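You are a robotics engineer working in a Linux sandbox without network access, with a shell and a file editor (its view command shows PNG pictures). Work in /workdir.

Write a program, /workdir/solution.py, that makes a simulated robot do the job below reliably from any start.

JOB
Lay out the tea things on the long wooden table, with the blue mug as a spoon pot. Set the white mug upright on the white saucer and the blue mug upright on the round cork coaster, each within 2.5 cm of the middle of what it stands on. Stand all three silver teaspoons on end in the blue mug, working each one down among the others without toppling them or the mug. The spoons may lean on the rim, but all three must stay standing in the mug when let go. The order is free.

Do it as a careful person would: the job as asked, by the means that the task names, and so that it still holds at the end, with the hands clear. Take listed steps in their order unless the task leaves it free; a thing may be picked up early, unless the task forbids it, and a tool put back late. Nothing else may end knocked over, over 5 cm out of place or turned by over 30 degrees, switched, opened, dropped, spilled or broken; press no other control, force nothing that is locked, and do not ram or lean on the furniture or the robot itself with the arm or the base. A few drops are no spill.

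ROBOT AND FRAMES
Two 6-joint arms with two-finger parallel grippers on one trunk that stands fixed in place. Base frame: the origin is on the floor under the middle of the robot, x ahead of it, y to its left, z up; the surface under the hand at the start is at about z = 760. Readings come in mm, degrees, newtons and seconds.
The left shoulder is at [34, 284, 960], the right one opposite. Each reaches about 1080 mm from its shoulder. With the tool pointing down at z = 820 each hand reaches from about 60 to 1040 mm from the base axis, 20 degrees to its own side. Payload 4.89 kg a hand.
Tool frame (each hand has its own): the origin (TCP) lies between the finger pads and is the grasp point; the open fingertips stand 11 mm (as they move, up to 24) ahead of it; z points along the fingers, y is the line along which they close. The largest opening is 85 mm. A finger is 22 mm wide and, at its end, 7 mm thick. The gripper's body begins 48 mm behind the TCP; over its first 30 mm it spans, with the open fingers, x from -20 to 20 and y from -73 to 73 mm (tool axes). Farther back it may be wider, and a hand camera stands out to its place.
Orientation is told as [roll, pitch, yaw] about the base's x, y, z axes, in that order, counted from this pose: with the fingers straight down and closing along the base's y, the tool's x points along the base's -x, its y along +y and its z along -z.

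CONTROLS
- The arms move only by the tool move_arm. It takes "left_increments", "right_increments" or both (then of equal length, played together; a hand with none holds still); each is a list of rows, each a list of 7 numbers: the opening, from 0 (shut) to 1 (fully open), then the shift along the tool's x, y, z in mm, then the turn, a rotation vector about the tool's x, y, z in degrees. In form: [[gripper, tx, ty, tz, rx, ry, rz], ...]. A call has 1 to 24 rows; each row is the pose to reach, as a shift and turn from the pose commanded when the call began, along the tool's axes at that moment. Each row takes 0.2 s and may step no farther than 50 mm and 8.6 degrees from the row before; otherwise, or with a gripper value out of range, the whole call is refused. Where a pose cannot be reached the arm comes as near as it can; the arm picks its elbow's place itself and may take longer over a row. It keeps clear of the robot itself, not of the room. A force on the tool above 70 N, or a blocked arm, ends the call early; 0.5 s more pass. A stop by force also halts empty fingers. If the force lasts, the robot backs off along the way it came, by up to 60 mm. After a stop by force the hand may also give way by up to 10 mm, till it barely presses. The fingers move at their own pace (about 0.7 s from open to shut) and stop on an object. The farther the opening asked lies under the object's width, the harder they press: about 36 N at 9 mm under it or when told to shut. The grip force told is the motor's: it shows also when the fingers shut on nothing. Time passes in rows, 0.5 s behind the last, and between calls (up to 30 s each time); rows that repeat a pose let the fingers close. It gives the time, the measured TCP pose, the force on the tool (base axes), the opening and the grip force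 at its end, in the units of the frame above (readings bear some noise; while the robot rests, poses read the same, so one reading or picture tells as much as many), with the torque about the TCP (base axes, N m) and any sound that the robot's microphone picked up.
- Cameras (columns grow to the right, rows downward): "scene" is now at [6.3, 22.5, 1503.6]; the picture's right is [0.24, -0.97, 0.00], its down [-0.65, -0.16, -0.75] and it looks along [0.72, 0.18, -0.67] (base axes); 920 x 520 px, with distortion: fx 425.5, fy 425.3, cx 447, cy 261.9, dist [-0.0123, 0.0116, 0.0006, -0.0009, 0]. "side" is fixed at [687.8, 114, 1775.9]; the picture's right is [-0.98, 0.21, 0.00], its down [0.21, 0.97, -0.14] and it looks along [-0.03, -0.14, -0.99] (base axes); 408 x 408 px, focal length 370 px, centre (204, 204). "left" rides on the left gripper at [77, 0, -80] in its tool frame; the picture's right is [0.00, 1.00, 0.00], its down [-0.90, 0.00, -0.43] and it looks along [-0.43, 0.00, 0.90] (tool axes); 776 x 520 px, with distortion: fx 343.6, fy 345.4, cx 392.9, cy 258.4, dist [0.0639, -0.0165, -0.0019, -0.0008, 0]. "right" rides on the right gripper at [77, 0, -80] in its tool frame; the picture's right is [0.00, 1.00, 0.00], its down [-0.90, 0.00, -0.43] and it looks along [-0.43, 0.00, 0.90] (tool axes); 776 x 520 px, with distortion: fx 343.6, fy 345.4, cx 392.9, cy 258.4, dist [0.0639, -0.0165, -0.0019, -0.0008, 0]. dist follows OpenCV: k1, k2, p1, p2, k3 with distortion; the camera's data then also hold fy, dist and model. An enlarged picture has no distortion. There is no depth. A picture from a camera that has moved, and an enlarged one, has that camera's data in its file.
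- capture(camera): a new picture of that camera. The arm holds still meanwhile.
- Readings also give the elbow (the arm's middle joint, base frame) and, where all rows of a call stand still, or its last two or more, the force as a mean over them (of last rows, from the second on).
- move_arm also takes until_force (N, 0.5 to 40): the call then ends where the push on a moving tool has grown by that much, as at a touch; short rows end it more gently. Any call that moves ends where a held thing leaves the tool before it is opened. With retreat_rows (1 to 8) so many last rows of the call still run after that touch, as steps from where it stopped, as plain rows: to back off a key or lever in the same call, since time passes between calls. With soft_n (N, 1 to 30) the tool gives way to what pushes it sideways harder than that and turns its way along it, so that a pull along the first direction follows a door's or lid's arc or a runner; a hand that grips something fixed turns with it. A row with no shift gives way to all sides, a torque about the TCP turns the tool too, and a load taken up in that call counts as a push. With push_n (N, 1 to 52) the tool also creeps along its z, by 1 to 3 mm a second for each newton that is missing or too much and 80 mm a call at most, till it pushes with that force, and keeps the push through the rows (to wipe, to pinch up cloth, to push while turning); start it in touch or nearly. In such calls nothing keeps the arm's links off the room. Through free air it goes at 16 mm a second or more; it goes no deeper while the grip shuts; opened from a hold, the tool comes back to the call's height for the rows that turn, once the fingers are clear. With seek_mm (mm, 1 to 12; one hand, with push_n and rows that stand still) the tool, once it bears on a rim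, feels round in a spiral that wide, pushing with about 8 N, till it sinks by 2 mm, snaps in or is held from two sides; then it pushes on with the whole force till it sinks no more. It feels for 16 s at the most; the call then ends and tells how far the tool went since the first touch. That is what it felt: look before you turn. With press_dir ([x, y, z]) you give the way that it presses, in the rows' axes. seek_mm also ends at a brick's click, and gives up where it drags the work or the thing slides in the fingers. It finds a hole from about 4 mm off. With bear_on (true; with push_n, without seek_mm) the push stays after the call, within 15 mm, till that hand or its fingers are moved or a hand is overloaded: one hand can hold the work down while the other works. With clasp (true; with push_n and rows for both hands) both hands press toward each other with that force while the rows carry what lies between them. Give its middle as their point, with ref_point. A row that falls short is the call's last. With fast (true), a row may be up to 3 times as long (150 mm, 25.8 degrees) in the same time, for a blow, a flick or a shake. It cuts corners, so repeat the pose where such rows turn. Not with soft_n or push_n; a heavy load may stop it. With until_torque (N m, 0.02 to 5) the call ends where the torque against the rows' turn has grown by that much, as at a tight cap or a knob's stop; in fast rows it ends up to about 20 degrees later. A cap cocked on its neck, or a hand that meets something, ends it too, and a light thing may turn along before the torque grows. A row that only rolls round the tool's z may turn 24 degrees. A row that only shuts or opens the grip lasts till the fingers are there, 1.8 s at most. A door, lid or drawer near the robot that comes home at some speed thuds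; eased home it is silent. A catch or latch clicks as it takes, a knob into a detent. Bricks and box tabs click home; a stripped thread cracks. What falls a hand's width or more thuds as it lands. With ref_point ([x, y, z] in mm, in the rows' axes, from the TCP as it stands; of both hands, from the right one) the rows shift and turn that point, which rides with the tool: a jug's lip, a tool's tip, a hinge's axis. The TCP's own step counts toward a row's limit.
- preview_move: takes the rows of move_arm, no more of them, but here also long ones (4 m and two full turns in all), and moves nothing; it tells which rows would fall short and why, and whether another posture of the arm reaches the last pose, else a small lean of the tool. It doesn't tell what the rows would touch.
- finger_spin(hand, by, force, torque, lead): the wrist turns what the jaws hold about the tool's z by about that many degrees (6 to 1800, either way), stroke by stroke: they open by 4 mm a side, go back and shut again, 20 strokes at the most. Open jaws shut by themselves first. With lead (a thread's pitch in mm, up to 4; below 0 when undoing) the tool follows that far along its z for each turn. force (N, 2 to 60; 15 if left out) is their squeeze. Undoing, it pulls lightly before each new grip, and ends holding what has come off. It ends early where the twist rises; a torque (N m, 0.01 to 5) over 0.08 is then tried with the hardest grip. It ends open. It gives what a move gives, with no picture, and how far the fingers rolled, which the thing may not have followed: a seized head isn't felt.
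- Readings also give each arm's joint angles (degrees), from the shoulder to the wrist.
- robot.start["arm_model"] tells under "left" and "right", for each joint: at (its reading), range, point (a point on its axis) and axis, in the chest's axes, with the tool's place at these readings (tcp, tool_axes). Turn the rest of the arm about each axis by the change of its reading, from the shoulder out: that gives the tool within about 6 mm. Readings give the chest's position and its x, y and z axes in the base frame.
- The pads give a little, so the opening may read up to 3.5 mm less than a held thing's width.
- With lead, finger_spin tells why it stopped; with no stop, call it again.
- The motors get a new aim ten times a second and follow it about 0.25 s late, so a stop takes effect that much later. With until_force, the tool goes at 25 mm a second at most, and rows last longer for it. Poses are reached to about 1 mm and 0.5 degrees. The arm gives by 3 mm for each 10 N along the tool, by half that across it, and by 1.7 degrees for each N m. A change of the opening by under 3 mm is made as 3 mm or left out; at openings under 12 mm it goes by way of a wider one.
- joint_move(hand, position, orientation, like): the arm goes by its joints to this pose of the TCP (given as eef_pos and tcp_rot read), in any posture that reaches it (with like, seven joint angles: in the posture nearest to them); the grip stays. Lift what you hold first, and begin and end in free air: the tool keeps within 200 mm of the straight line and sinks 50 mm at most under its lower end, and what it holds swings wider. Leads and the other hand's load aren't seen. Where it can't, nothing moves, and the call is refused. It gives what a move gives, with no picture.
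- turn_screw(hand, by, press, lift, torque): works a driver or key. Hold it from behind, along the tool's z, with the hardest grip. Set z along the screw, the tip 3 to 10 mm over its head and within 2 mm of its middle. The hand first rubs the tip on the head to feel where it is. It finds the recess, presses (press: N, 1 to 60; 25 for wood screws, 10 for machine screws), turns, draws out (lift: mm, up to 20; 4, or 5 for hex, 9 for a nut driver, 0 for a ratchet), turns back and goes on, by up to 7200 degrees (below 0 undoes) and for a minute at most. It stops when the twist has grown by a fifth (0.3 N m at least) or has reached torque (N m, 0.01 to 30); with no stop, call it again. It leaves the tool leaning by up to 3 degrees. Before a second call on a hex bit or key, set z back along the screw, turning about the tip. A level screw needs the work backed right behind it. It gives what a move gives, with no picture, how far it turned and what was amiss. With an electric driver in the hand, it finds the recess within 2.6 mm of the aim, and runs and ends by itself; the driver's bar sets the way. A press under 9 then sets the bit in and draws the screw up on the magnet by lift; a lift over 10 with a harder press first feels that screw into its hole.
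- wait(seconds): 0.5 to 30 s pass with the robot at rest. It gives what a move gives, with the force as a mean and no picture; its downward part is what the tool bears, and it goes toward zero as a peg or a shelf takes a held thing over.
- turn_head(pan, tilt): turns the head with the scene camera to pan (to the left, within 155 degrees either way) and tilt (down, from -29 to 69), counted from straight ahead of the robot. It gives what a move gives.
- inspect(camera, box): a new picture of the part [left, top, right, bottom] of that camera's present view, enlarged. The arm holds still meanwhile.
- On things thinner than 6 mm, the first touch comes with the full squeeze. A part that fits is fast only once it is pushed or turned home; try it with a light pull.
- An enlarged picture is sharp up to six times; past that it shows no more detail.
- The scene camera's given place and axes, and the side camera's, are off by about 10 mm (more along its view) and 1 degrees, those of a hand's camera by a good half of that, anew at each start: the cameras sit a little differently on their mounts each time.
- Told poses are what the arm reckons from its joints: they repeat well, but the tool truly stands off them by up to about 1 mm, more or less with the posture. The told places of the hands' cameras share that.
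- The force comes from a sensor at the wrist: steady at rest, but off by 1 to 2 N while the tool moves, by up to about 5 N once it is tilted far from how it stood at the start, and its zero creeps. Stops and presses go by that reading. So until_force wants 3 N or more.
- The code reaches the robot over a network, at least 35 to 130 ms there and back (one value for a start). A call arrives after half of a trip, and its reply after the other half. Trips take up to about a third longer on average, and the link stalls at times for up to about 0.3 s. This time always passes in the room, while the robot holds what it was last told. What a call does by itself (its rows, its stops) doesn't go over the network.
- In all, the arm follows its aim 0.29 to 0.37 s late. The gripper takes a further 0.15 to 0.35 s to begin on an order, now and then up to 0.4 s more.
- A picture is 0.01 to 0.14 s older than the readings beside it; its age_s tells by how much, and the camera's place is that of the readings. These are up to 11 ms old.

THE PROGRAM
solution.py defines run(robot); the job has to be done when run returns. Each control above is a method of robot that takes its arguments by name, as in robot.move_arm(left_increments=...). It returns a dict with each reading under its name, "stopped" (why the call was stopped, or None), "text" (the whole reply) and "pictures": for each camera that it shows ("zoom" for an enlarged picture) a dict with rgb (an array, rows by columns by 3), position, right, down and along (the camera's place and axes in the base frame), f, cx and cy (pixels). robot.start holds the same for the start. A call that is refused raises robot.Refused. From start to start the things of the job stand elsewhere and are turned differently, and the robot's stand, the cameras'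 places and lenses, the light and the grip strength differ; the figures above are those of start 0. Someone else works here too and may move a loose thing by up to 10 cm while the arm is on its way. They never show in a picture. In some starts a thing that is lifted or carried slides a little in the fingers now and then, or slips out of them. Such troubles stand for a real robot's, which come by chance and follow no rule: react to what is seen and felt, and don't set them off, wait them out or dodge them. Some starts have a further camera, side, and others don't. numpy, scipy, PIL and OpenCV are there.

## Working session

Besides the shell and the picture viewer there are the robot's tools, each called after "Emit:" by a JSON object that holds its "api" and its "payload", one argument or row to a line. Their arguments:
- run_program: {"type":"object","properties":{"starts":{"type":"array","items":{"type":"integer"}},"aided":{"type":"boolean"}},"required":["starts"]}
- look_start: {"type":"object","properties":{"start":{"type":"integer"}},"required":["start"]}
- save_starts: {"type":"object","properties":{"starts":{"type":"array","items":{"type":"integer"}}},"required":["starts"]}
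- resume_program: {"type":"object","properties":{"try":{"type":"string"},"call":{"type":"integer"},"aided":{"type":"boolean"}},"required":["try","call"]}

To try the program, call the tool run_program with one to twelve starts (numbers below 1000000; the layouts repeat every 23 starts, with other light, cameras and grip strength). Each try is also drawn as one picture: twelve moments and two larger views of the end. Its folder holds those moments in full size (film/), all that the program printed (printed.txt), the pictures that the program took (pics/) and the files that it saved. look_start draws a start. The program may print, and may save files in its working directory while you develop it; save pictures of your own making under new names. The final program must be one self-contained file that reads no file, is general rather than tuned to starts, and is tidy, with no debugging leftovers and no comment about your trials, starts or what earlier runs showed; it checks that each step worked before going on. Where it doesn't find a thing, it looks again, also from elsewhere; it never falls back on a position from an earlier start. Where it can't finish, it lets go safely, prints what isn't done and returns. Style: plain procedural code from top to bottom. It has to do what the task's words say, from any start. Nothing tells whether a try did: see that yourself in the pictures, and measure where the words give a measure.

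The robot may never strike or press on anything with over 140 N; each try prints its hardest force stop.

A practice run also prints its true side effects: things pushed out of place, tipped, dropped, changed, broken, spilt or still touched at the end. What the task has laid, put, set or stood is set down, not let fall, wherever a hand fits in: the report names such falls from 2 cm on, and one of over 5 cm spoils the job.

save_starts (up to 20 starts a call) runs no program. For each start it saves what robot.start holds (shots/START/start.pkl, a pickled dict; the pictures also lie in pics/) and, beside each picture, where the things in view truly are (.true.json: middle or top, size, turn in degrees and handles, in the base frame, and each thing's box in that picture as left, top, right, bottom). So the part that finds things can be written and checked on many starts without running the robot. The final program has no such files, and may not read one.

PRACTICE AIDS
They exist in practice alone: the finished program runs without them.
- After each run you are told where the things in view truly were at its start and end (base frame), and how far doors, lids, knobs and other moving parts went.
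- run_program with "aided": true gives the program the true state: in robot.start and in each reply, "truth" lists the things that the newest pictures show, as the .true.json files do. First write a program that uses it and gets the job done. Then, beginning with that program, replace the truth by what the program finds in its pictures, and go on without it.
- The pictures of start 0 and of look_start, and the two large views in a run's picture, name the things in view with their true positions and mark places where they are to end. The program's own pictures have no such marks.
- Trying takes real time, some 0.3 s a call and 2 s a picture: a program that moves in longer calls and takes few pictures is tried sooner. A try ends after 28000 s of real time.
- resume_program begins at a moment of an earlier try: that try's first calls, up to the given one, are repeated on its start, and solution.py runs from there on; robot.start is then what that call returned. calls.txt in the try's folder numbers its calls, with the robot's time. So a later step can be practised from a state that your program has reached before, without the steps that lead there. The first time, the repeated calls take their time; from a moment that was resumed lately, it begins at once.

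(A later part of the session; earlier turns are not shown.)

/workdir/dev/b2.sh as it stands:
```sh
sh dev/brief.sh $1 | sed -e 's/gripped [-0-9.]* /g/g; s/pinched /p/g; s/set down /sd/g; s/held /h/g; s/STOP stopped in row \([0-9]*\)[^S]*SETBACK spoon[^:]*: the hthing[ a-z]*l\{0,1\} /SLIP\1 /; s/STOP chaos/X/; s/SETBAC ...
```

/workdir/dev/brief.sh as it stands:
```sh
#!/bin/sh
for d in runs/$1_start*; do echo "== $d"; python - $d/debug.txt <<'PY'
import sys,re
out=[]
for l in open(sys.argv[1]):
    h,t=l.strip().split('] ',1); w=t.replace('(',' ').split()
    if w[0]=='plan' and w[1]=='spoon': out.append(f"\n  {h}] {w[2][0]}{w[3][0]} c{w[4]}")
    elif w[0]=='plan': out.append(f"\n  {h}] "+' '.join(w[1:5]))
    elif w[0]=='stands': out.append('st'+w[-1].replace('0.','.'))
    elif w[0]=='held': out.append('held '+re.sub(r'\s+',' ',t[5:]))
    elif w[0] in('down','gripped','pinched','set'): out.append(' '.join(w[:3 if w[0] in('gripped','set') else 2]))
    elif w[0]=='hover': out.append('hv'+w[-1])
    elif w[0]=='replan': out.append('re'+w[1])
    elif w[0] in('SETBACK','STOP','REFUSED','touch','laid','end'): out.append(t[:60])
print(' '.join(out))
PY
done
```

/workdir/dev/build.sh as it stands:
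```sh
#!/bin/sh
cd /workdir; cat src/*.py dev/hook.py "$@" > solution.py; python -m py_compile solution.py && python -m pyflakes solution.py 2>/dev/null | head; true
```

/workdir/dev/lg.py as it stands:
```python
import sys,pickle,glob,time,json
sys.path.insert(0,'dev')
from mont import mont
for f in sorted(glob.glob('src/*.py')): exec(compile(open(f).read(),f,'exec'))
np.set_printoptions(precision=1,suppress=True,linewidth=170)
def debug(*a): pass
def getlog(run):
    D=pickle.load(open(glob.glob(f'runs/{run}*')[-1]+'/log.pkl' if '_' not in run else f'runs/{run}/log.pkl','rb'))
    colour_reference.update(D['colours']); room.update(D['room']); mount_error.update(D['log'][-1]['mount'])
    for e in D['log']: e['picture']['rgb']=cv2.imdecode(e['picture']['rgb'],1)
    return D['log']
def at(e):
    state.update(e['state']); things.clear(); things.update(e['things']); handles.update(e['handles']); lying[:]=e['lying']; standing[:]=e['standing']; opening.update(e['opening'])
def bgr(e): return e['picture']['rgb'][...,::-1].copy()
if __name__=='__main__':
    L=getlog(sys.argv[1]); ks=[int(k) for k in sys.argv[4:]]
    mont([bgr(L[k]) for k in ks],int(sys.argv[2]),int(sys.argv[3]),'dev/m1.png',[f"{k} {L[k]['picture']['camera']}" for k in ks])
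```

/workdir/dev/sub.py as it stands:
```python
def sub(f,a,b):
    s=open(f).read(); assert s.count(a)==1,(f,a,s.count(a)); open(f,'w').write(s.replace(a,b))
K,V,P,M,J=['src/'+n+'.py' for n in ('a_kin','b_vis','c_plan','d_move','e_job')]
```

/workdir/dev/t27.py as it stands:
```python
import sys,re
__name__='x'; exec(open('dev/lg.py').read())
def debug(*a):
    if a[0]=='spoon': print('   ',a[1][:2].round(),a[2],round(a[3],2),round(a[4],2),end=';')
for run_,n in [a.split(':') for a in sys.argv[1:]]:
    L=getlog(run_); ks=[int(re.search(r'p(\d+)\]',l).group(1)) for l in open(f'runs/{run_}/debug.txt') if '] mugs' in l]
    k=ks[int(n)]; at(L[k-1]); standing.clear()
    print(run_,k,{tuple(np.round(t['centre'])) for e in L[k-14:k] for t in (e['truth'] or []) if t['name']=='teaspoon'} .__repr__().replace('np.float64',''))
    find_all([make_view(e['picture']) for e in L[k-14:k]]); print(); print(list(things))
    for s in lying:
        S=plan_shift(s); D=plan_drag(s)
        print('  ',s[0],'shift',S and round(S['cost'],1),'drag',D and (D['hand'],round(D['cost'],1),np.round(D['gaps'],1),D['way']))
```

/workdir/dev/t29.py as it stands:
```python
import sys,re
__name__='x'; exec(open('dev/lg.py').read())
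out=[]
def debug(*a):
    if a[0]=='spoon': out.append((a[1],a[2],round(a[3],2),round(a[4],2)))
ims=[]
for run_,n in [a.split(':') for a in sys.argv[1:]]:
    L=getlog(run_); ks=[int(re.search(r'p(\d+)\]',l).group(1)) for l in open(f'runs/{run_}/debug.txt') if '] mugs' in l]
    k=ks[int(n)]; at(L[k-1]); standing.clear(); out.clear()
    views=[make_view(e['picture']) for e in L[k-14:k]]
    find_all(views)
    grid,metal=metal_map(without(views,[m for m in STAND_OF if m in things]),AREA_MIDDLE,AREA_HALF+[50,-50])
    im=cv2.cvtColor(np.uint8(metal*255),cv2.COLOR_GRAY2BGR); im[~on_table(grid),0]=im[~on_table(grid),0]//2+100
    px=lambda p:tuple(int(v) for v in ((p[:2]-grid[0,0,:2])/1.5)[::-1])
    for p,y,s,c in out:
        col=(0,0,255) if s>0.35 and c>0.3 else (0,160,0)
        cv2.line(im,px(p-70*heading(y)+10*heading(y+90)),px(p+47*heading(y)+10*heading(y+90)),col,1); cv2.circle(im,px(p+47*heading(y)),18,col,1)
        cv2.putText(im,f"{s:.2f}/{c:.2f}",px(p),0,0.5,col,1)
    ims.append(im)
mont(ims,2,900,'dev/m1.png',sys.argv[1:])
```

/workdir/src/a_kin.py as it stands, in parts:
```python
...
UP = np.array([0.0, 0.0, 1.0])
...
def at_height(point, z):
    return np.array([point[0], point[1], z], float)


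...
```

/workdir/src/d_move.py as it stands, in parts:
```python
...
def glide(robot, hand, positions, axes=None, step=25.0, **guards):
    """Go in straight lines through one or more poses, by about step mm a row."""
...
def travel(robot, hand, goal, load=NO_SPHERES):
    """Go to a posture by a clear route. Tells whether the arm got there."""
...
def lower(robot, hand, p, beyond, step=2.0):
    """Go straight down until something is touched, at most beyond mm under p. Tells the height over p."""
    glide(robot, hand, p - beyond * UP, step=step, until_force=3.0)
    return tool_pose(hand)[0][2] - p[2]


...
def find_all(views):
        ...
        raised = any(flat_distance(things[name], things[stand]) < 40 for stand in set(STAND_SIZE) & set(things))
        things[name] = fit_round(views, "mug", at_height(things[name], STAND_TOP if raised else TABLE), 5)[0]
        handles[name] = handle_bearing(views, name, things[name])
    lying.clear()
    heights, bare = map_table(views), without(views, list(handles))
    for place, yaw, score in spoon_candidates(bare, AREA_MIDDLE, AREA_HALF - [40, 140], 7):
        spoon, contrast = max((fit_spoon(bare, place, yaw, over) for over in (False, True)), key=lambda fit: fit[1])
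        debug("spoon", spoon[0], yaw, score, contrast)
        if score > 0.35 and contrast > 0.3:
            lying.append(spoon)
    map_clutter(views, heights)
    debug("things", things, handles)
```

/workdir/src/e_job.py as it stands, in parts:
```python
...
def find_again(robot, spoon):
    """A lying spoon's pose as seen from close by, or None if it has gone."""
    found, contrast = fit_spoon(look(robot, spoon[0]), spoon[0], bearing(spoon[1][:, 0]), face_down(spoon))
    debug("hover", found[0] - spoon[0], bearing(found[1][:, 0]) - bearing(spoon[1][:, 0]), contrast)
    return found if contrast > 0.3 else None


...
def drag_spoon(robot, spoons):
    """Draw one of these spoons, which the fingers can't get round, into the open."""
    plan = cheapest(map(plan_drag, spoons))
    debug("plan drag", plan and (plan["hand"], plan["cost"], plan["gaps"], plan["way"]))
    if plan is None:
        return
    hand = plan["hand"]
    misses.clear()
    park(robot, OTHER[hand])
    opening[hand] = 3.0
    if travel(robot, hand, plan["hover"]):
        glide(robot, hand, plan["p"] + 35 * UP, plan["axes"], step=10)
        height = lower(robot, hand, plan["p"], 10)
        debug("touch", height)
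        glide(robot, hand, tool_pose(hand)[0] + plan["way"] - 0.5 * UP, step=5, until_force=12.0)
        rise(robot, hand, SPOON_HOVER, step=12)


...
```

```bash
cd /workdir && sh dev/b2.sh 015 400; for s in 0 2 13 21; do echo "start $s: $(grep -c '] mugs' runs/015_start$s/debug.txt) surveys"; done
```

```text
== runs/015_start0

 [33 50.7 p14] white mug right 1.65 p6.50 X mug 15 19 [ 680.1 -122.1 895.5] SB white mug None end 349.60
== runs/015_start12

 [33 51.0 p14] white mug left 1.72 p6.50 X mug 17 18 [ 686.4 -113.6 891.2] SB white mug None 
 [81 170.1 p31] blue mug left 6.27 p7.90 sd0.69 
 [101 228.2 p41] l1 c5.90 hv0.81 g8.40 X spoon 13 41 [700.8 88.3 877.5] SB 
 [149 319.9 p58] l1 c4.98 hv0.81 g7.90 X spoon 13 39 [876.9 272.8 911.4] SB 
 [195 429.3 p75] l- c5.62 hv0.62 g8.40 X spoon 4 23 [744.9 241. 855.9] SB 
 [240 534.8 p91] l1 c4.88 hv0.72 g8.40 X spoon 9 21 [850.5 280. 922.9] SB 
 [286 642.8 p108] shift right 0.92 77.76 hv0.93 g6.00 laid [0.9 0.8 0. ] 0.90 
 [302 699.1 p114] l- c3.97 hv0.64 g8.40 h8.40 0.21 [-0.2 -0.1 -0.9] re3.54 down -0.24 st.49 
 [331 759.0 p124] shift left 3.09 82.68 hv0.75 g5.50 laid [0.5 0.8 0. ] 0.85 
 [348 799.1 p129] l- c7.41 hv0.68 g8.40 h8.40 0.26 [-1.3 0.3 -0.7] re6.67 down -0.09 st.50 st.35 
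 [375 859.0 p139] shift left 1.02 72.02 hv0.01 SB st.50 st.35 
 [417 956.2 p160] shift left 0.94 79.62 hv0.81 g6.00 laid [0.7 0.7 0. ] 0.84 
 [433 987.9 p165] l1 c6.20 hv0.85 g8.40 h8.40 0.25 [ 0.2 0.3 -0. ] re5.46 down 0.12 st.54 st.59 st.32 st.61 st.61 st.39 end 1784.14
== runs/015_start13

 [33 52.1 p14] white mug right 1.78 p5.10 sd0.41 
 [53 110.8 p24] blue mug right 3.23 p6.60 X mug 15 26 [ 835.8 -120.9 878.4] SB blue mug None 
 [99 193.8 p41] blue mug right 2.91 p6.60 sd1.22 
 [119 252.1 p51] l1 c3.67 hv0.72 g8.20 X spoon 10 38 [852. 165.7 867.6] SB 
 [166 338.7 p68] l1 c4.48 hv0.65 g8.20 X spoon 18 30 [ 882.8 96.7 1014.6] SB st-.03 st-.26 st-.31 
 [233 504.4 p100] l- c4.66 hv0.87 g8.20 X spoon 4 37 [694.4 41.1 835.8] SB st-.03 st-.28 st-.33 
 [300 646.0 p131] l1 c5.14 hv0.79 g8.20 X spoon 14 36 [819.1 92. 905.2] SB st-.02 st-.25 st-.29 
 [368 790.0 p162] l1 c5.47 hv0.79 g8.60 h8.60 0.15 [-1. 1.2 3.2] re3.54 down -0.06 st.61 
 [397 850.8 p174] l1 c6.39 hv0.70 g8.20 h8.20 0.23 [-0.9 -1.2 0.8] re4.19 down -0.35 st.59 st.60 st.64 st.46 st.14 end 1663.59
== runs/015_start16

 [33 49.2 p14] white mug right 1.74 p5.20 sd0.31 
 [53 106.3 p24] blue mug right 4.28 SB blue mug None 
 [91 172.0 p41] blue mug right 4.05 p6.90 sd0.59 
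 [111 229.7 p51] l1 c4.04 hv0.62 g8.40 X spoon 4 36 [680.4 36.2 835.3] SB 
 [157 311.2 p67] l- c4.31 hv0.88 g8.40 X spoon 16 54 [771.8 -12.9 887.2] SB 
 [203 418.8 p84] l1 c3.97 hv0.57 g2.80 SB 
 [245 520.5 p101] l1 c4.41 hv0.59 g8.40 X spoon 11 41 [801.5 43.5 908.1] SB 
 [291 625.9 p118] l1 c4.85 hv0.63 g8.40 X spoon 5 40 [697. 41.3 843.5] SB 
 [337 733.8 p135] l- c2.76 hv0.80 g8.40 h8.40 0.27 [1.6 0.4 0.9] re1.45 down 0.32 st.72 
 [366 821.7 p146] shift right 3.34 54.44 hv0.75 g7.10 laid [-0.3 0.2 15.1] 0.82 
 [383 855.2 p152] l- c2.62 hv0.83 g8.40 h8.40 0.23 [ 2.2 0.8 -0.2] re2.53 down -0.49 st.73 st.54 
 [411 915.7 p162] l1 c4.80 hv0.80 g8.40 h8.40 0.25 [ 0.2 1.8 -1.3] re4.68 down 0.09 st.63 st.51 st.50 st.56 st.49 st.30 end 1773.40
== runs/015_start2

 [33 51.2 p14] white mug right 1.92 p6.40 sd1.41 
 [53 109.5 p24] blue mug right 4.54 p7.20 sd0.27 
 [75 145.8 p34] l- c5.03 hv0.95 g8.00 X spoon 33 66 [830.5 28.1 908.3] SB st-.01 st-.21 st-.31 
 [144 289.1 p65] l1 c4.33 hv0.72 g8.40 X spoon 3 27 [849.1 239.3 836.5] SB st.02 st-.16 st-.26 
 [212 422.6 p97] l1 c6.44 hv0.63 g8.00 X spoon 13 28 [903.8 68.9 957.3] SB st.26 st.03 st.50 st.00 st.70 st.03 
 [279 561.0 p129] l1 c7.23 hv0.56 g8.40 X spoon 18 37 [893.3 102. 939.5] SB st.36 st.00 st.64 st-.08 st.80 st.01 st.35 st.00 st.57 st-.06 st.82 st.00 st.44 st.00 st.69 st.00 st.99 st.00 end 1621.59
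== runs/015_start21

 [33 50.7 p14] white mug right 1.77 p5.60 sd8.01 
 [53 107.3 p24] blue mug right 3.37 SB blue mug None 
 [91 176.9 p41] blue mug right 4.50 p7.30 sd2.78 
 [111 238.7 p50] l1 c4.71 hv0.82 g8.40 X spoon 4 25 [686.6 -1.3 861.1] SB 
 [157 323.6 p66] l1 c4.45 hv0.57 g8.40 X spoon 14 23 [859.9 23. 957. ] SB 
 [202 431.9 p83] l- c3.96 hv0.81 g8.40 X spoon 31 49 [897.6 45.9 941.2] SB st.00 st-.33 st-.41 
 [269 598.6 p115] shift left 6.66 83.17 hv0.77 g6.40 laid [0.3 1.5 0. ] 0.72 
 [286 632.1 p121] l- c4.20 hv0.61 g8.10 X spoon 6 20 [662.8 18.8 900.9] SB st-.04 st-.25 st-.26 
 [353 776.6 p152] shift None SB st-.07 st-.23 st-.31 
 [405 881.1 p181] shift None SB st-.04 st-.25 st-.30 
 [457 988.8 p210] shift None SB st-.04 st-.24 st-.28 
 [509 1090.0 p239] shift None SB st-.08 st-.29 st-.38 
 [561 1195.2 p268] shift None SB st-.04 st-.23 st-.35 
 [613 1295.4 p297] shift None SB st-.11 st-.22 st-.32 
 [665 1403.7 p326] shift None SB st-.06 st-.32 st-.40 
 [717 1513.1 p355] shift None SB st-.01 st-.21 st-.28 
 [769 1618.0 p384] shift None SB st-.01 st-.24 st-.34 
 [821 1724.4 p413] shift None SB st-.12 st-.30 st-.35 
 [873 1838.3 p442] shift None SB st.04 st-.21 st-.21 
 [925 1948.6 p471] shift None SB st-.05 st-.27 st-.34 st.00 st-.28 st-.35 st-.01 st-.19 st-.18 end 3800.87
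== runs/015_start5

 [33 50.4 p14] white mug right 1.70 p6.40 sd2.11 
 [53 108.1 p24] blue mug right 6.09 p7.20 X mug 20 27 [929.5 -88.7 895.1] SB blue mug None 
 [98 190.8 p41] blue mug right 5.81 p7.20 sd0.24 
 [118 249.1 p51] l1 c4.08 hv0.88 g8.00 h8.00 0.36 [-0.9 -1.8 1.4] re3.61 down 0.30 st.65 
 [149 312.9 p62] l- c4.32 hv0.83 g0.00 SB st.62 
 [199 427.2 p84] l1 c4.25 hv0.89 g8.00 X spoon 2 18 [874.7 198. 852.7] SB st.57 
 [254 553.9 p106] l1 c4.36 hv0.59 g8.00 X spoon 6 19 [964.6 150.3 911.8] SB st.52 st.00 st.69 st.07 st1.22 st.00 
 [322 691.4 p138] l1 c4.79 hv0.53 g8.00 X spoon 2 32 [956. 238.8 825.7] SB st.49 st.01 st.86 st.00 st1.25 st.00 
 [391 838.1 p170] shift left 1.99 81.56 hv0.80 g6.00 X spoon 2 16 [918.8 189.6 841.5] SB st.62 st.00 st.95 st.00 st1.38 st.00 
 [456 963.5 p201] l1 c4.77 hv0.55 g8.00 h8.00 0.16 [-2.4 1.3 1.5] re4.05 down -0.39 st.41 st.27 st.70 st.37 st.15 end 1820.36
== runs/015_start7

 [33 50.3 p14] white mug right 1.64 p6.00 sd0.47 
 [52 107.9 p23] blue mug right 2.42 p6.50 X mug 10 18 [826.5 -52.5 877.9] SB blue mug None 
 [97 189.2 p40] blue mug right 2.02 p6.80 sd0.19 
 [118 247.0 p50] l1 c5.28 hv0.52 g8.30 X spoon 12 32 [793.4 84. 920.5] SB 
 [165 334.4 p67] l1 c5.10 hv0.72 g8.30 h8.30 0.26 [ 0.9 -1.5 2. ] re4.09 down -0.89 st.57 
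 [194 418.4 p79] l1 c5.81 hv0.63 g8.30 X spoon 20 31 [839.2 129.1 955.7] SB st.52 
 [248 548.7 p101] shift left 1.99 53.88 hv0.65 g7.70 laid [-1.8 0.4 15.1] 0.66 
 [265 580.6 p107] l1 c3.21 hv0.68 g8.80 X spoon 15 23 [801.1 69.3 967.4] SB st.49 
 [318 705.1 p129] shift left 7.59 82.65 hv0.46 g6.80 X spoon 3 16 [836.5 156.7 865.1] SB st.47 
 [371 826.1 p151] shift left 6.96 83.06 hv0.59 g6.80 laid [-2. -2.2 0. ] 0.70 
 [389 866.2 p157] l- c5.84 hv0.75 g8.00 h8.00 0.20 [6.9 1.5 2.1] re7.55 down -0.50 st.47 st.33 
 [416 923.0 p167] shift left 5.71 83.20 hv0.68 g6.80 laid [-1.7 1.1 0. ] 0.69 
 [433 955.5 p173] l1 c4.34 hv0.80 g8.30 h8.30 0.19 [ 3.2 -1.1 -0.2] re3.99 down 0.32 st.40 st.30 st.19 st.45 st.39 st.39 end 1839.17
start 0: 2 surveys
start 2: 7 surveys
start 13: 7 surveys
start 21: 20 surveys
```

```bash
cd /workdir && sed -i 's/if score > 0.35 and contrast > 0.3:/if score > 0.4 and contrast > 0.3:/' src/d_move.py && (python dev/t27.py 015_start2:-1 015_start13:-1 015_start13:3 > dev/o1.txt 2>&1 & python dev/t27.py 015_start5:-1 015_start21:5 015_start21:8 015_start0:1 > dev/o2.txt 2>&1; wait); cat dev/o1.txt dev/o2.txt; rm -f dev/m1.png; python dev/t29.py 015_start2:-1 015_start13:-1 015_start5:-1 015_start21:8
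```

```text
015_start2 204 {((1009.0), (108.0), (8.0)), ((898.0), (-9.0), (837.0)), ((959.0), (147.0), (768.0))}
    [961. 149.] -152.0 0.6 0.56;    [ 958. -437.] -156.0 0.39 0.05;    [ 967. -420.] -128.0 0.3 0.1;    [ 744. -502.] 128.0 0.29 0.09;    [232. 173.] 20.0 0.29 0.1;    [ 669. -190.] 52.0 0.28 0.17;    [953. 130.] 176.0 0.28 0.16;
['blue mug', 'white mug', 'saucer', 'coaster']
   [960.5 148.6 775.1] shift None drag ('left', np.float64(2.0), array([68.4, 32.1, 86. , -1. ]), array([-132. ,  -27.1,    0. ]))
015_start13 200 {((970.0), (51.0), (768.0)), ((931.0), (-43.0), (841.0)), ((935.0), (-29.0), (838.0))}
    [973.  50.] 164.0 0.59 0.63;    [ 791. -529.] 140.0 0.37 0.15;    [ 870. -522.] 56.0 0.35 0.09;    [ 767. -561.] -180.0 0.34 0.09;    [957.  78.] -164.0 0.31 0.17;    [936. 569.] -176.0 0.3 0.1;    [217. 317.] 24.0 0.29 0.11;
['blue mug', 'white mug', 'saucer', 'coaster']
   [973.2  49.6 775.1] shift None drag ('left', np.float64(2.4), array([26.9, 18.4, 86. , -0.9]), array([-133.6,   62.2,    0. ]))
015_start13 85 {((970.0), (51.0), (768.0)), ((920.0), (146.0), (767.0)), ((681.0), (46.0), (767.0))}
    [920. 145.] -104.0 0.75 0.65;    [682.  45.] -24.0 0.71 0.59;    [974.  50.] 168.0 0.57 0.58;    [ 792. -529.] 140.0 0.38 0.15;    [ 874. -523.] 56.0 0.35 0.09;    [967. 233.] -128.0 0.35 0.22;    [ 766. -561.] -180.0 0.34 0.09;
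['blue mug', 'white mug', 'saucer', 'coaster']
   [920.2 145.1 760. ] shift 1.3 drag ('left', np.float64(2.4), array([17. , 22. , 86.5, -1. ]), array([-135.7,  -45.5,    0. ]))
   [681.8  45.3 760. ] shift 0.9 drag ('left', np.float64(1.7), array([ 48.2,  21.7, 113.2,  -1. ]), array([88.1, 64.8,  0. ]))
   [973.5  49.9 775.1] shift None drag ('left', np.float64(3.9), array([ 9.5, 16.6, 52.2, -0.9]), array([-127. ,    8.7,    0. ]))
015_start5 227 {((1533.0), (-463.0), (7.0)), ((957.0), (-9.0), (841.0)), ((948.0), (-9.0), (838.0))}
    [993. 584.] 136.0 0.4 0.12;    [ 978. -420.] 64.0 0.33 0.11;    [ 896. -465.] 52.0 0.32 0.03;    [ 928. -453.] 64.0 0.31 0.04;    [ 787. -515.] 116.0 0.29 0.11;    [ 766. -175.] 172.0 0.29 0.1;    [ 734. -183.] 32.0 0.28 0.17;
['blue mug', 'white mug', 'saucer', 'coaster']
015_start21 137 {((712.0), (-4.0), (767.0)), ((879.0), (68.0), (767.0)), ((1825.0), (369.0), (7.0))}
    [881.  67.] -156.0 0.75 0.57;    [713.  -6.] 76.0 0.46 0.59;    [975. 100.] -164.0 0.41 0.2;    [ 898. -407.] 104.0 0.32 0.12;    [ 767. -463.] 128.0 0.31 0.11;    [ 863. -416.] 64.0 0.31 0.06;    [953.  35.] -112.0 0.3 0.06;
['blue mug', 'white mug', 'saucer', 'coaster']
   [881.3  67.1 760. ] shift None drag ('left', np.float64(3.1), array([ 5.3, 16.1, 95.8, -1. ]), array([-59.6, 126.2,   0. ]))
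   [713.3  -5.6 760. ] shift None drag ('right', np.float64(1.4), array([ 19.1,  18.4, 112.2,  -1. ]), array([-14.4, 130.1,   0. ]))
015_start21 224 {((712.0), (-4.0), (767.0)), ((879.0), (68.0), (767.0)), ((1825.0), (369.0), (7.0))}
    [881.  68.] -156.0 0.77 0.58;    [714.  -6.] 76.0 0.46 0.6;    [975. 101.] -164.0 0.41 0.21;    [ 897. -382.] 116.0 0.31 0.09;    [955.  37.] -108.0 0.31 0.11;    [ 750. -505.] 128.0 0.3 0.09;    [ 766. -462.] 124.0 0.3 0.11;
['blue mug', 'white mug', 'saucer', 'coaster']
   [881.4  67.5 760. ] shift None drag ('right', np.float64(3.0), array([ 5.3, 16.5, 86.9, -1. ]), array([-89.6, 100.7,   0. ]))
   [713.6  -5.7 760. ] shift None drag ('left', np.float64(1.3), array([ 18.7,  17.9, 113.3,  -1. ]), array([  4.2, 131.2,   0. ]))
015_start0 30 {((580.0), (60.0), (767.0)), ((890.0), (222.0), (767.0)), ((763.0), (305.0), (767.0))}
    [580.  60.] -4.0 0.75 0.59;    [890. 222.] -84.0 0.72 0.59;    [763. 305.] -156.0 0.68 0.56;    [ 835. -489.] 164.0 0.4 0.13;    [ 774. -460.] 136.0 0.37 0.12;    [ 962. -367.] -112.0 0.36 0.13;    [948. 589.] 144.0 0.35 0.12;
['blue mug', 'white mug', 'saucer', 'coaster']
   [579.9  59.9 760. ] shift 0.6 drag ('right', np.float64(1.2), array([ 68.3,  22. , 106.6,  -1. ]), array([46.2, 26.7,  0. ]))
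   [890.4 222.2 760. ] shift 0.8 drag ('left', np.float64(1.8), array([ 64.7,  20.9, 118. ,  -1. ]), array([-112.1,  -77.7,    0. ]))
   [763.4 305.4 760. ] shift 0.7 drag ('left', np.float64(2.0), array([27.3, 22.4, 74.7, -1. ]), array([-25.6, -44.8,   0. ]))
```

View /workdir/dev/m1.png

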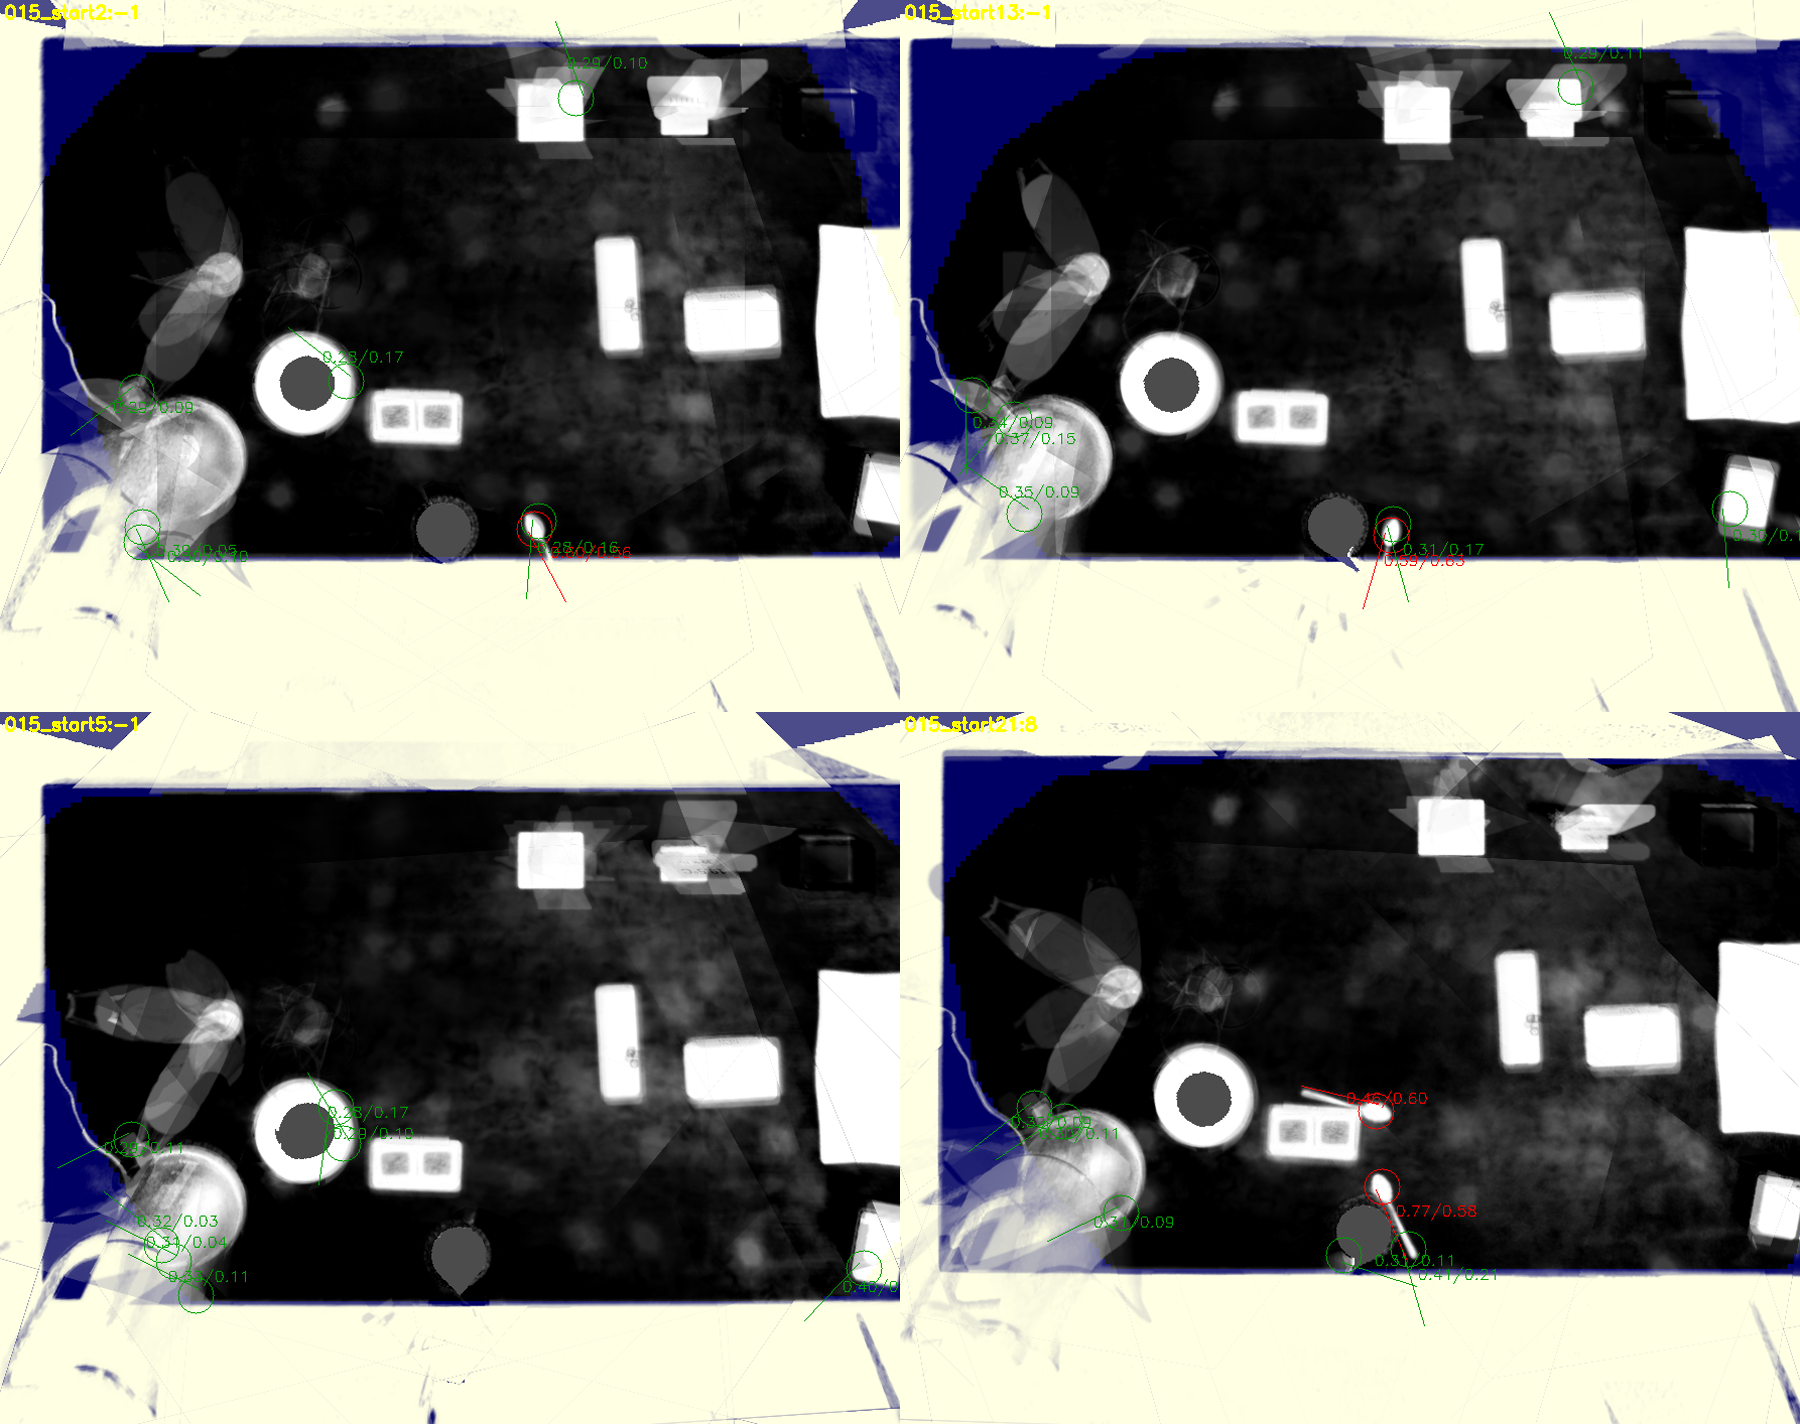

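```bash
cd /workdir && python - <<'E'
exec(open('dev/sub.py').read())
sub(M,"if score > 0.4 and contrast > 0.3:","if score + contrast > 0.8 and len(lying) < 3:")
sub(J,'''    if travel(robot, hand, plan["hover"]):
        glide(robot, hand, plan["p"] + 35 * UP, plan["axes"], step=10)
        height = lower(robot, hand, plan["p"], 10)
''','''    spoon = find_again(robot, plan["spoon"]) if travel(robot, hand, plan["hover"]) else None
    if spoon is not None:
        p = plan["p"] + at_height(spoon[0] - plan["spoon"][0], 0)
        glide(robot, hand, p + 35 * UP, plan["axes"], step=10)
        height = lower(robot, hand, p, 10)
''')
E
sh dev/build.sh; for s in 0 2 13 21; do echo == $s; tail -2 runs/015_start$s/calls.txt | cut -c1-150; done; sed -n 345,356p runs/015_start21/calls.txt | cut -c1-120; sed -n 40,50p runs/015_start0/calls.txt | cut -c1-120; grep -v "^\[.*locate" runs/015_start0/debug.txt | tail -12 | cut -c1-200
```

```text
== 0
75 152.7 s capture
76 155.4 s move_arm
== 2
454 933.6 s move_arm
455 934.9 s move_arm
== 13
466 1004.1 s move_arm
467 1008.4 s move_arm
== 21
1084 2296.8 s move_arm
1085 2300.7 s move_arm
345 766.5 s inspect
346 766.7 s inspect
347 773.7 s move_arm
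348 773.8 s capture
349 774.0 s inspect
350 776.6 s move_arm
351 776.7 s capture
352 776.8 s inspect
353 777.0 s inspect
354 783.8 s move_arm
355 788.1 s move_arm
356 789.2 s turn_head
40 94.9 s move_arm
41 98.6 s move_arm
42 100.1 s move_arm
43 101.8 s move_arm
44 103.3 s move_arm
45 105.3 s move_arm
46 109.8 s move_arm
47 113.4 s move_arm
48 114.6 s turn_head
49 114.7 s capture
50 114.8 s inspect
[40 94.9 p16] pinched 6.50
[41 98.6 p16] STOP chaos mug 15 19 [ 680.1 -122.1  895.5]
[43 101.8 p16] SETBACK white mug None
[76 155.4 p30] mugs (([ 874.5 -176.2  763. ] 1.03 10.67) ([ 665.  -142.7  763. ] 0.64 11.23)) (0.90 0.00)
[76 155.4 p30] survey saucer [ 695.1 -205.3  760. ] 0.36
[76 155.4 p30] survey coaster [907.8  -6.  760. ] 0.93
[76 155.4 p30] spoon [579.9  59.9 760. ] -4.00 0.75 0.60
[76 155.4 p30] spoon [890.4 222.2 760. ] -84.00 0.72 0.59
[76 155.4 p30] spoon [763.4 305.4 760. ] -156.00 0.68 0.57
[76 155.4 p30] spoon [ 765.  -447.3  775.1] 128.00 0.31 0.11
[76 155.4 p30] things blue mug:[ 876.7 -177.1  760. ] white mug:[ 664.5 -142.6  760. ] coaster:[907.8  -6.  760. ] blue mug:111.00 white mug:-51.00
[76 155.4 p30] end 349.60
```

Emit:
{"api": "resume_program", "payload": {
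  "try": "015_start13",
  "call": 467,
  "aided": true
}}

```text
start 13: the program ran to its end; ended at 3233 s after 945 calls; force stops 0; side effects: none; picture: runs/016_start13/film.png
truly, at the start (base frame, mm): mug middle [503.0, -98.0, 807.0], turned -120.0 degrees; saucer top [700.0, -265.0, 766.0], turned -90.0 degrees; mug middle [907.0, -215.0, 807.0], turned 110.0 degrees; coaster top [914.0, -22.0, 766.0], turned 109.0 degrees; teaspoon middle [920.0, 146.0, 767.0], turned -107.0 degrees; mug top [913.0, -232.0, 767.0], turned 110.0 degrees; teaspoon middle [681.0, 46.0, 767.0], turned -26.0 degrees; teaspoon middle [769.0, 214.0, 767.0], turned -67.0 degrees; lid middle [540.0, -390.0, 970.0], turned -80.0 degrees; grey remote power key middle [589.0, 218.0, 783.0], slid to -0.0 (shut 0.0, open 1.0); grey remote fan key middle [569.0, 217.0, 783.0], slid to -0.0 (shut 0.0, open 1.0); grey remote mode key middle [590.0, 201.0, 783.0], slid to -0.0 (shut 0.0, open 1.0); grey remote timer key middle [550.0, 216.0, 783.0], slid to -0.0 (shut 0.0, open 1.0); grey remote swing key middle [570.0, 200.0, 783.0], slid to -0.0 (shut 0.0, open 1.0); grey remote turbo key middle [551.0, 199.0, 783.0], slid to -0.0 (shut 0.0, open 1.0); grey remote plus key middle [590.0, 183.0, 783.0], slid to -0.0 (shut 0.0, open 1.0)
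truly, at the end (base frame, mm): mug middle [697.0, -282.0, 814.0], turned -110.0 degrees; saucer top [700.0, -265.0, 766.0], turned -90.0 degrees; mug middle [925.0, -10.0, 813.0], turned 39.0 degrees; coaster top [914.0, -22.0, 766.0], turned 109.0 degrees; teaspoon middle [935.0, -29.0, 838.0], turned 152.0 degrees; mug top [912.0, -22.0, 773.0], turned 39.0 degrees; teaspoon middle [931.0, -43.0, 841.0], turned 127.0 degrees; teaspoon middle [968.0, 50.0, 768.0], turned 166.0 degrees; lid middle [540.0, -390.0, 970.0], turned -80.0 degrees; air conditioner switch rocker middle [350.0, -665.0, 1103.0], turned to 7.0 degrees (shut -7.0, open 7.0); water bottle middle [540.0, -390.0, 866.0], turned -80.0 degrees; room thermometer middle [306.0, 300.0, 802.0], turned -90.0 degrees; tumbler middle [540.0, -260.0, 806.0], turned -90.0 degrees; kettle base plug middle [580.0, -668.0, 930.0], turned 180.0 degrees
truly, parts that move: grey remote power key slides from 0 (shut) to 1 (open) mm: -0 at the start, -0 to -0 on the way, -0 at the end; grey remote fan key slides from 0 (shut) to 1 (open) mm: -0 at the start, -0 to -0 on the way, -0 at the end; grey remote mode key slides from 0 (shut) to 1 (open) mm: -0 at the start, -0 to -0 on the way, -0 at the end; grey remote timer key slides from 0 (shut) to 1 (open) mm: -0 at the start, -0 to -0 on the way, -0 at the end; grey remote swing key slides from 0 (shut) to 1 (open) mm: -0 at the start, -0 to -0 on the way, -0 at the end; grey remote turbo key slides from 0 (shut) to 1 (open) mm: -0 at the start, -0 to -0 on the way, -0 at the end; grey remote plus key slides from 0 (shut) to 1 (open) mm: -0 at the start, -0 to -0 on the way, -0 at the end; kettle lid turns from 0 (shut) to 82 (open) degrees: -0 at the start, -0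 to -0 on the way, -0 at the end
Not done: 2 of 3 spoons are seen standing in the blue mug, 1 lying on the table
```

Emit:
{"api": "resume_program", "payload": {
  "try": "015_start21",
  "call": 353,
  "aided": true
}}

```text
start 21: the program ran to its end; ended at 1239 s after 215 calls; force stops 0; side effects: spoon on the floor; picture: runs/017_start21/film.png
truly, at the start (base frame, mm): mug middle [499.0, -45.0, 807.0], turned -120.0 degrees; saucer top [700.0, -215.0, 766.0], turned -90.0 degrees; mug middle [870.0, -160.0, 807.0], turned 110.0 degrees; coaster top [896.0, 25.0, 766.0], turned -39.0 degrees; teaspoon middle [890.0, 222.0, 767.0], turned -90.0 degrees; mug top [876.0, -177.0, 767.0], turned 110.0 degrees; teaspoon middle [600.0, 23.0, 767.0], turned 84.0 degrees; teaspoon middle [762.0, 240.0, 767.0], turned -154.0 degrees; lid middle [540.0, -340.0, 970.0], turned -80.0 degrees; water bottle middle [540.0, -340.0, 866.0], turned -80.0 degrees; kettle lid middle [810.0, -396.0, 975.0], turned to -0.0 degrees (shut 0.0, open 82.0); tumbler middle [540.0, -210.0, 806.0], turned -90.0 degrees; grey remote light key middle [551.0, 231.0, 783.0], slid to -0.0 (shut 0.0, open 1.0); grey remote turbo key middle [551.0, 249.0, 783.0], slid to -0.0 (shut 0.0, open 1.0); grey remote minus key middle [570.0, 232.0, 783.0], slid to -0.0 (shut 0.0, open 1.0); grey remote timer key middle [550.0, 266.0, 783.0], slid to -0.0 (shut 0.0, open 1.0)
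truly, at the end (base frame, mm): mug middle [700.0, -233.0, 814.0], turned -106.0 degrees; saucer top [700.0, -215.0, 766.0], turned -90.0 degrees; mug middle [565.0, 39.0, 807.0], turned -6.0 degrees; coaster top [897.0, 25.0, 766.0], turned -39.0 degrees; teaspoon middle [1825.0, 369.0, 7.0], turned 6.0 degrees; mug top [547.0, 40.0, 767.0], turned -6.0 degrees; teaspoon middle [712.0, -4.0, 767.0], turned 76.0 degrees; teaspoon middle [879.0, 68.0, 767.0], turned -154.0 degrees; lid middle [540.0, -340.0, 970.0], turned -80.0 degrees; water bottle middle [540.0, -340.0, 866.0], turned -80.0 degrees; room thermometer middle [306.0, 350.0, 802.0], turned -90.0 degrees; kettle base plug middle [580.0, -618.0, 930.0], turned 180.0 degrees
truly, parts that move: kettle lid turns from 0 (shut) to 82 (open) degrees: -0 at the start, -0 to -0 on the way, -0 at the end; grey remote light key slides from 0 (shut) to 1 (open) mm: -0 at the start, -0 to -0 on the way, -0 at the end; grey remote turbo key slides from 0 (shut) to 1 (open) mm: -0 at the start, -0 to -0 on the way, -0 at the end; grey remote minus key slides from 0 (shut) to 1 (open) mm: -0 at the start, -0 to -0 on the way, -0 at the end; grey remote timer key slides from 0 (shut) to 1 (open) mm: -0 at the start, -0 to -0 on the way, -0 at the end; kettle switch turns from 0 (shut) to 14 (open) degrees: 0 at the start, 0 to 0 on the way, 0 at the end; grey remote swing key slides from 0 (shut) to 1 (open) mm: -0 at the start, -0 to -0 on the way, -0 at the end; grey remote plus key slides from 0 (shut) to 1 (open) mm: -0 at the start, -0 to -0 on the way, -0 at the end
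Not done: the blue mug was not found; the blue mug does not stand on the coaster; 0 of 3 spoons are seen standing in the blue mug, 1 lying on the table
```

Emit:
{"api": "resume_program", "payload": {
  "try": "015_start0",
  "call": 47,
  "aided": true
}}

```text
start 0: the program ran to its end; ended at 740 s after 276 calls; force stops 0; side effects: none; picture: runs/018_start0/film.png
truly, at the start (base frame, mm): mug middle [547.0, -42.0, 807.0], turned -120.0 degrees; saucer top [700.0, -215.0, 766.0], turned -90.0 degrees; mug middle [870.0, -160.0, 807.0], turned 110.0 degrees; coaster top [907.0, -6.0, 766.0], turned -70.0 degrees; teaspoon middle [890.0, 222.0, 767.0], turned -90.0 degrees; mug top [876.0, -177.0, 767.0], turned 110.0 degrees; teaspoon middle [580.0, 60.0, 767.0], turned -4.0 degrees; teaspoon middle [763.0, 305.0, 767.0], turned -155.0 degrees; lid middle [540.0, -340.0, 970.0], turned -80.0 degrees; grey remote minus key middle [570.0, 232.0, 783.0], slid to -0.0 (shut 0.0, open 1.0); grey remote plus key middle [590.0, 233.0, 783.0], slid to -0.0 (shut 0.0, open 1.0); grey remote light key middle [551.0, 231.0, 783.0], slid to -0.0 (shut 0.0, open 1.0); grey remote swing key middle [570.0, 250.0, 783.0], slid to -0.0 (shut 0.0, open 1.0); grey remote mode key middle [590.0, 251.0, 783.0], slid to -0.0 (shut 0.0, open 1.0); grey remote turbo key middle [551.0, 249.0, 783.0], slid to -0.0 (shut 0.0, open 1.0); grey remote fan key middle [569.0, 267.0, 783.0], slid to -0.0 (shut 0.0, open 1.0)
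truly, at the end (base frame, mm): mug middle [702.0, -234.0, 814.0], turned -93.0 degrees; saucer top [702.0, -217.0, 766.0], turned -88.0 degrees; mug middle [923.0, -4.0, 813.0], turned 7.0 degrees; coaster top [907.0, -6.0, 766.0], turned -70.0 degrees; teaspoon middle [913.0, -14.0, 831.0], turned 168.0 degrees; mug top [905.0, -6.0, 773.0], turned 7.0 degrees; teaspoon middle [923.0, -29.0, 841.0], turned 116.0 degrees; teaspoon middle [915.0, -28.0, 838.0], turned 111.0 degrees; lid middle [540.0, -340.0, 970.0], turned -80.0 degrees; air conditioner switch rocker middle [350.0, -615.0, 1103.0], turned to 7.0 degrees (shut -7.0, open 7.0); water bottle middle [540.0, -340.0, 866.0], turned -80.0 degrees; room thermometer middle [306.0, 350.0, 802.0], turned -90.0 degrees; kettle base plug middle [580.0, -618.0, 930.0], turned 180.0 degrees
truly, parts that move: grey remote minus key slides from 0 (shut) to 1 (open) mm: -0 at the start, -0 to -0 on the way, -0 at the end; grey remote plus key slides from 0 (shut) to 1 (open) mm: -0 at the start, -0 to -0 on the way, -0 at the end; grey remote light key slides from 0 (shut) to 1 (open) mm: -0 at the start, -0 to -0 on the way, -0 at the end; grey remote swing key slides from 0 (shut) to 1 (open) mm: -0 at the start, -0 to -0 on the way, -0 at the end; grey remote mode key slides from 0 (shut) to 1 (open) mm: -0 at the start, -0 to -0 on the way, -0 at the end; grey remote turbo key slides from 0 (shut) to 1 (open) mm: -0 at the start, -0 to -0 on the way, -0 at the end; grey remote fan key slides from 0 (shut) to 1 (open) mm: -0 at the start, -0 to -0 on the way, -0 at the end; kettle lid turns from 0 (shut) to 82 (open) degrees: -0 at the start, -0 to -0 on the way, -0 at the end
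The tea things are laid out.
```

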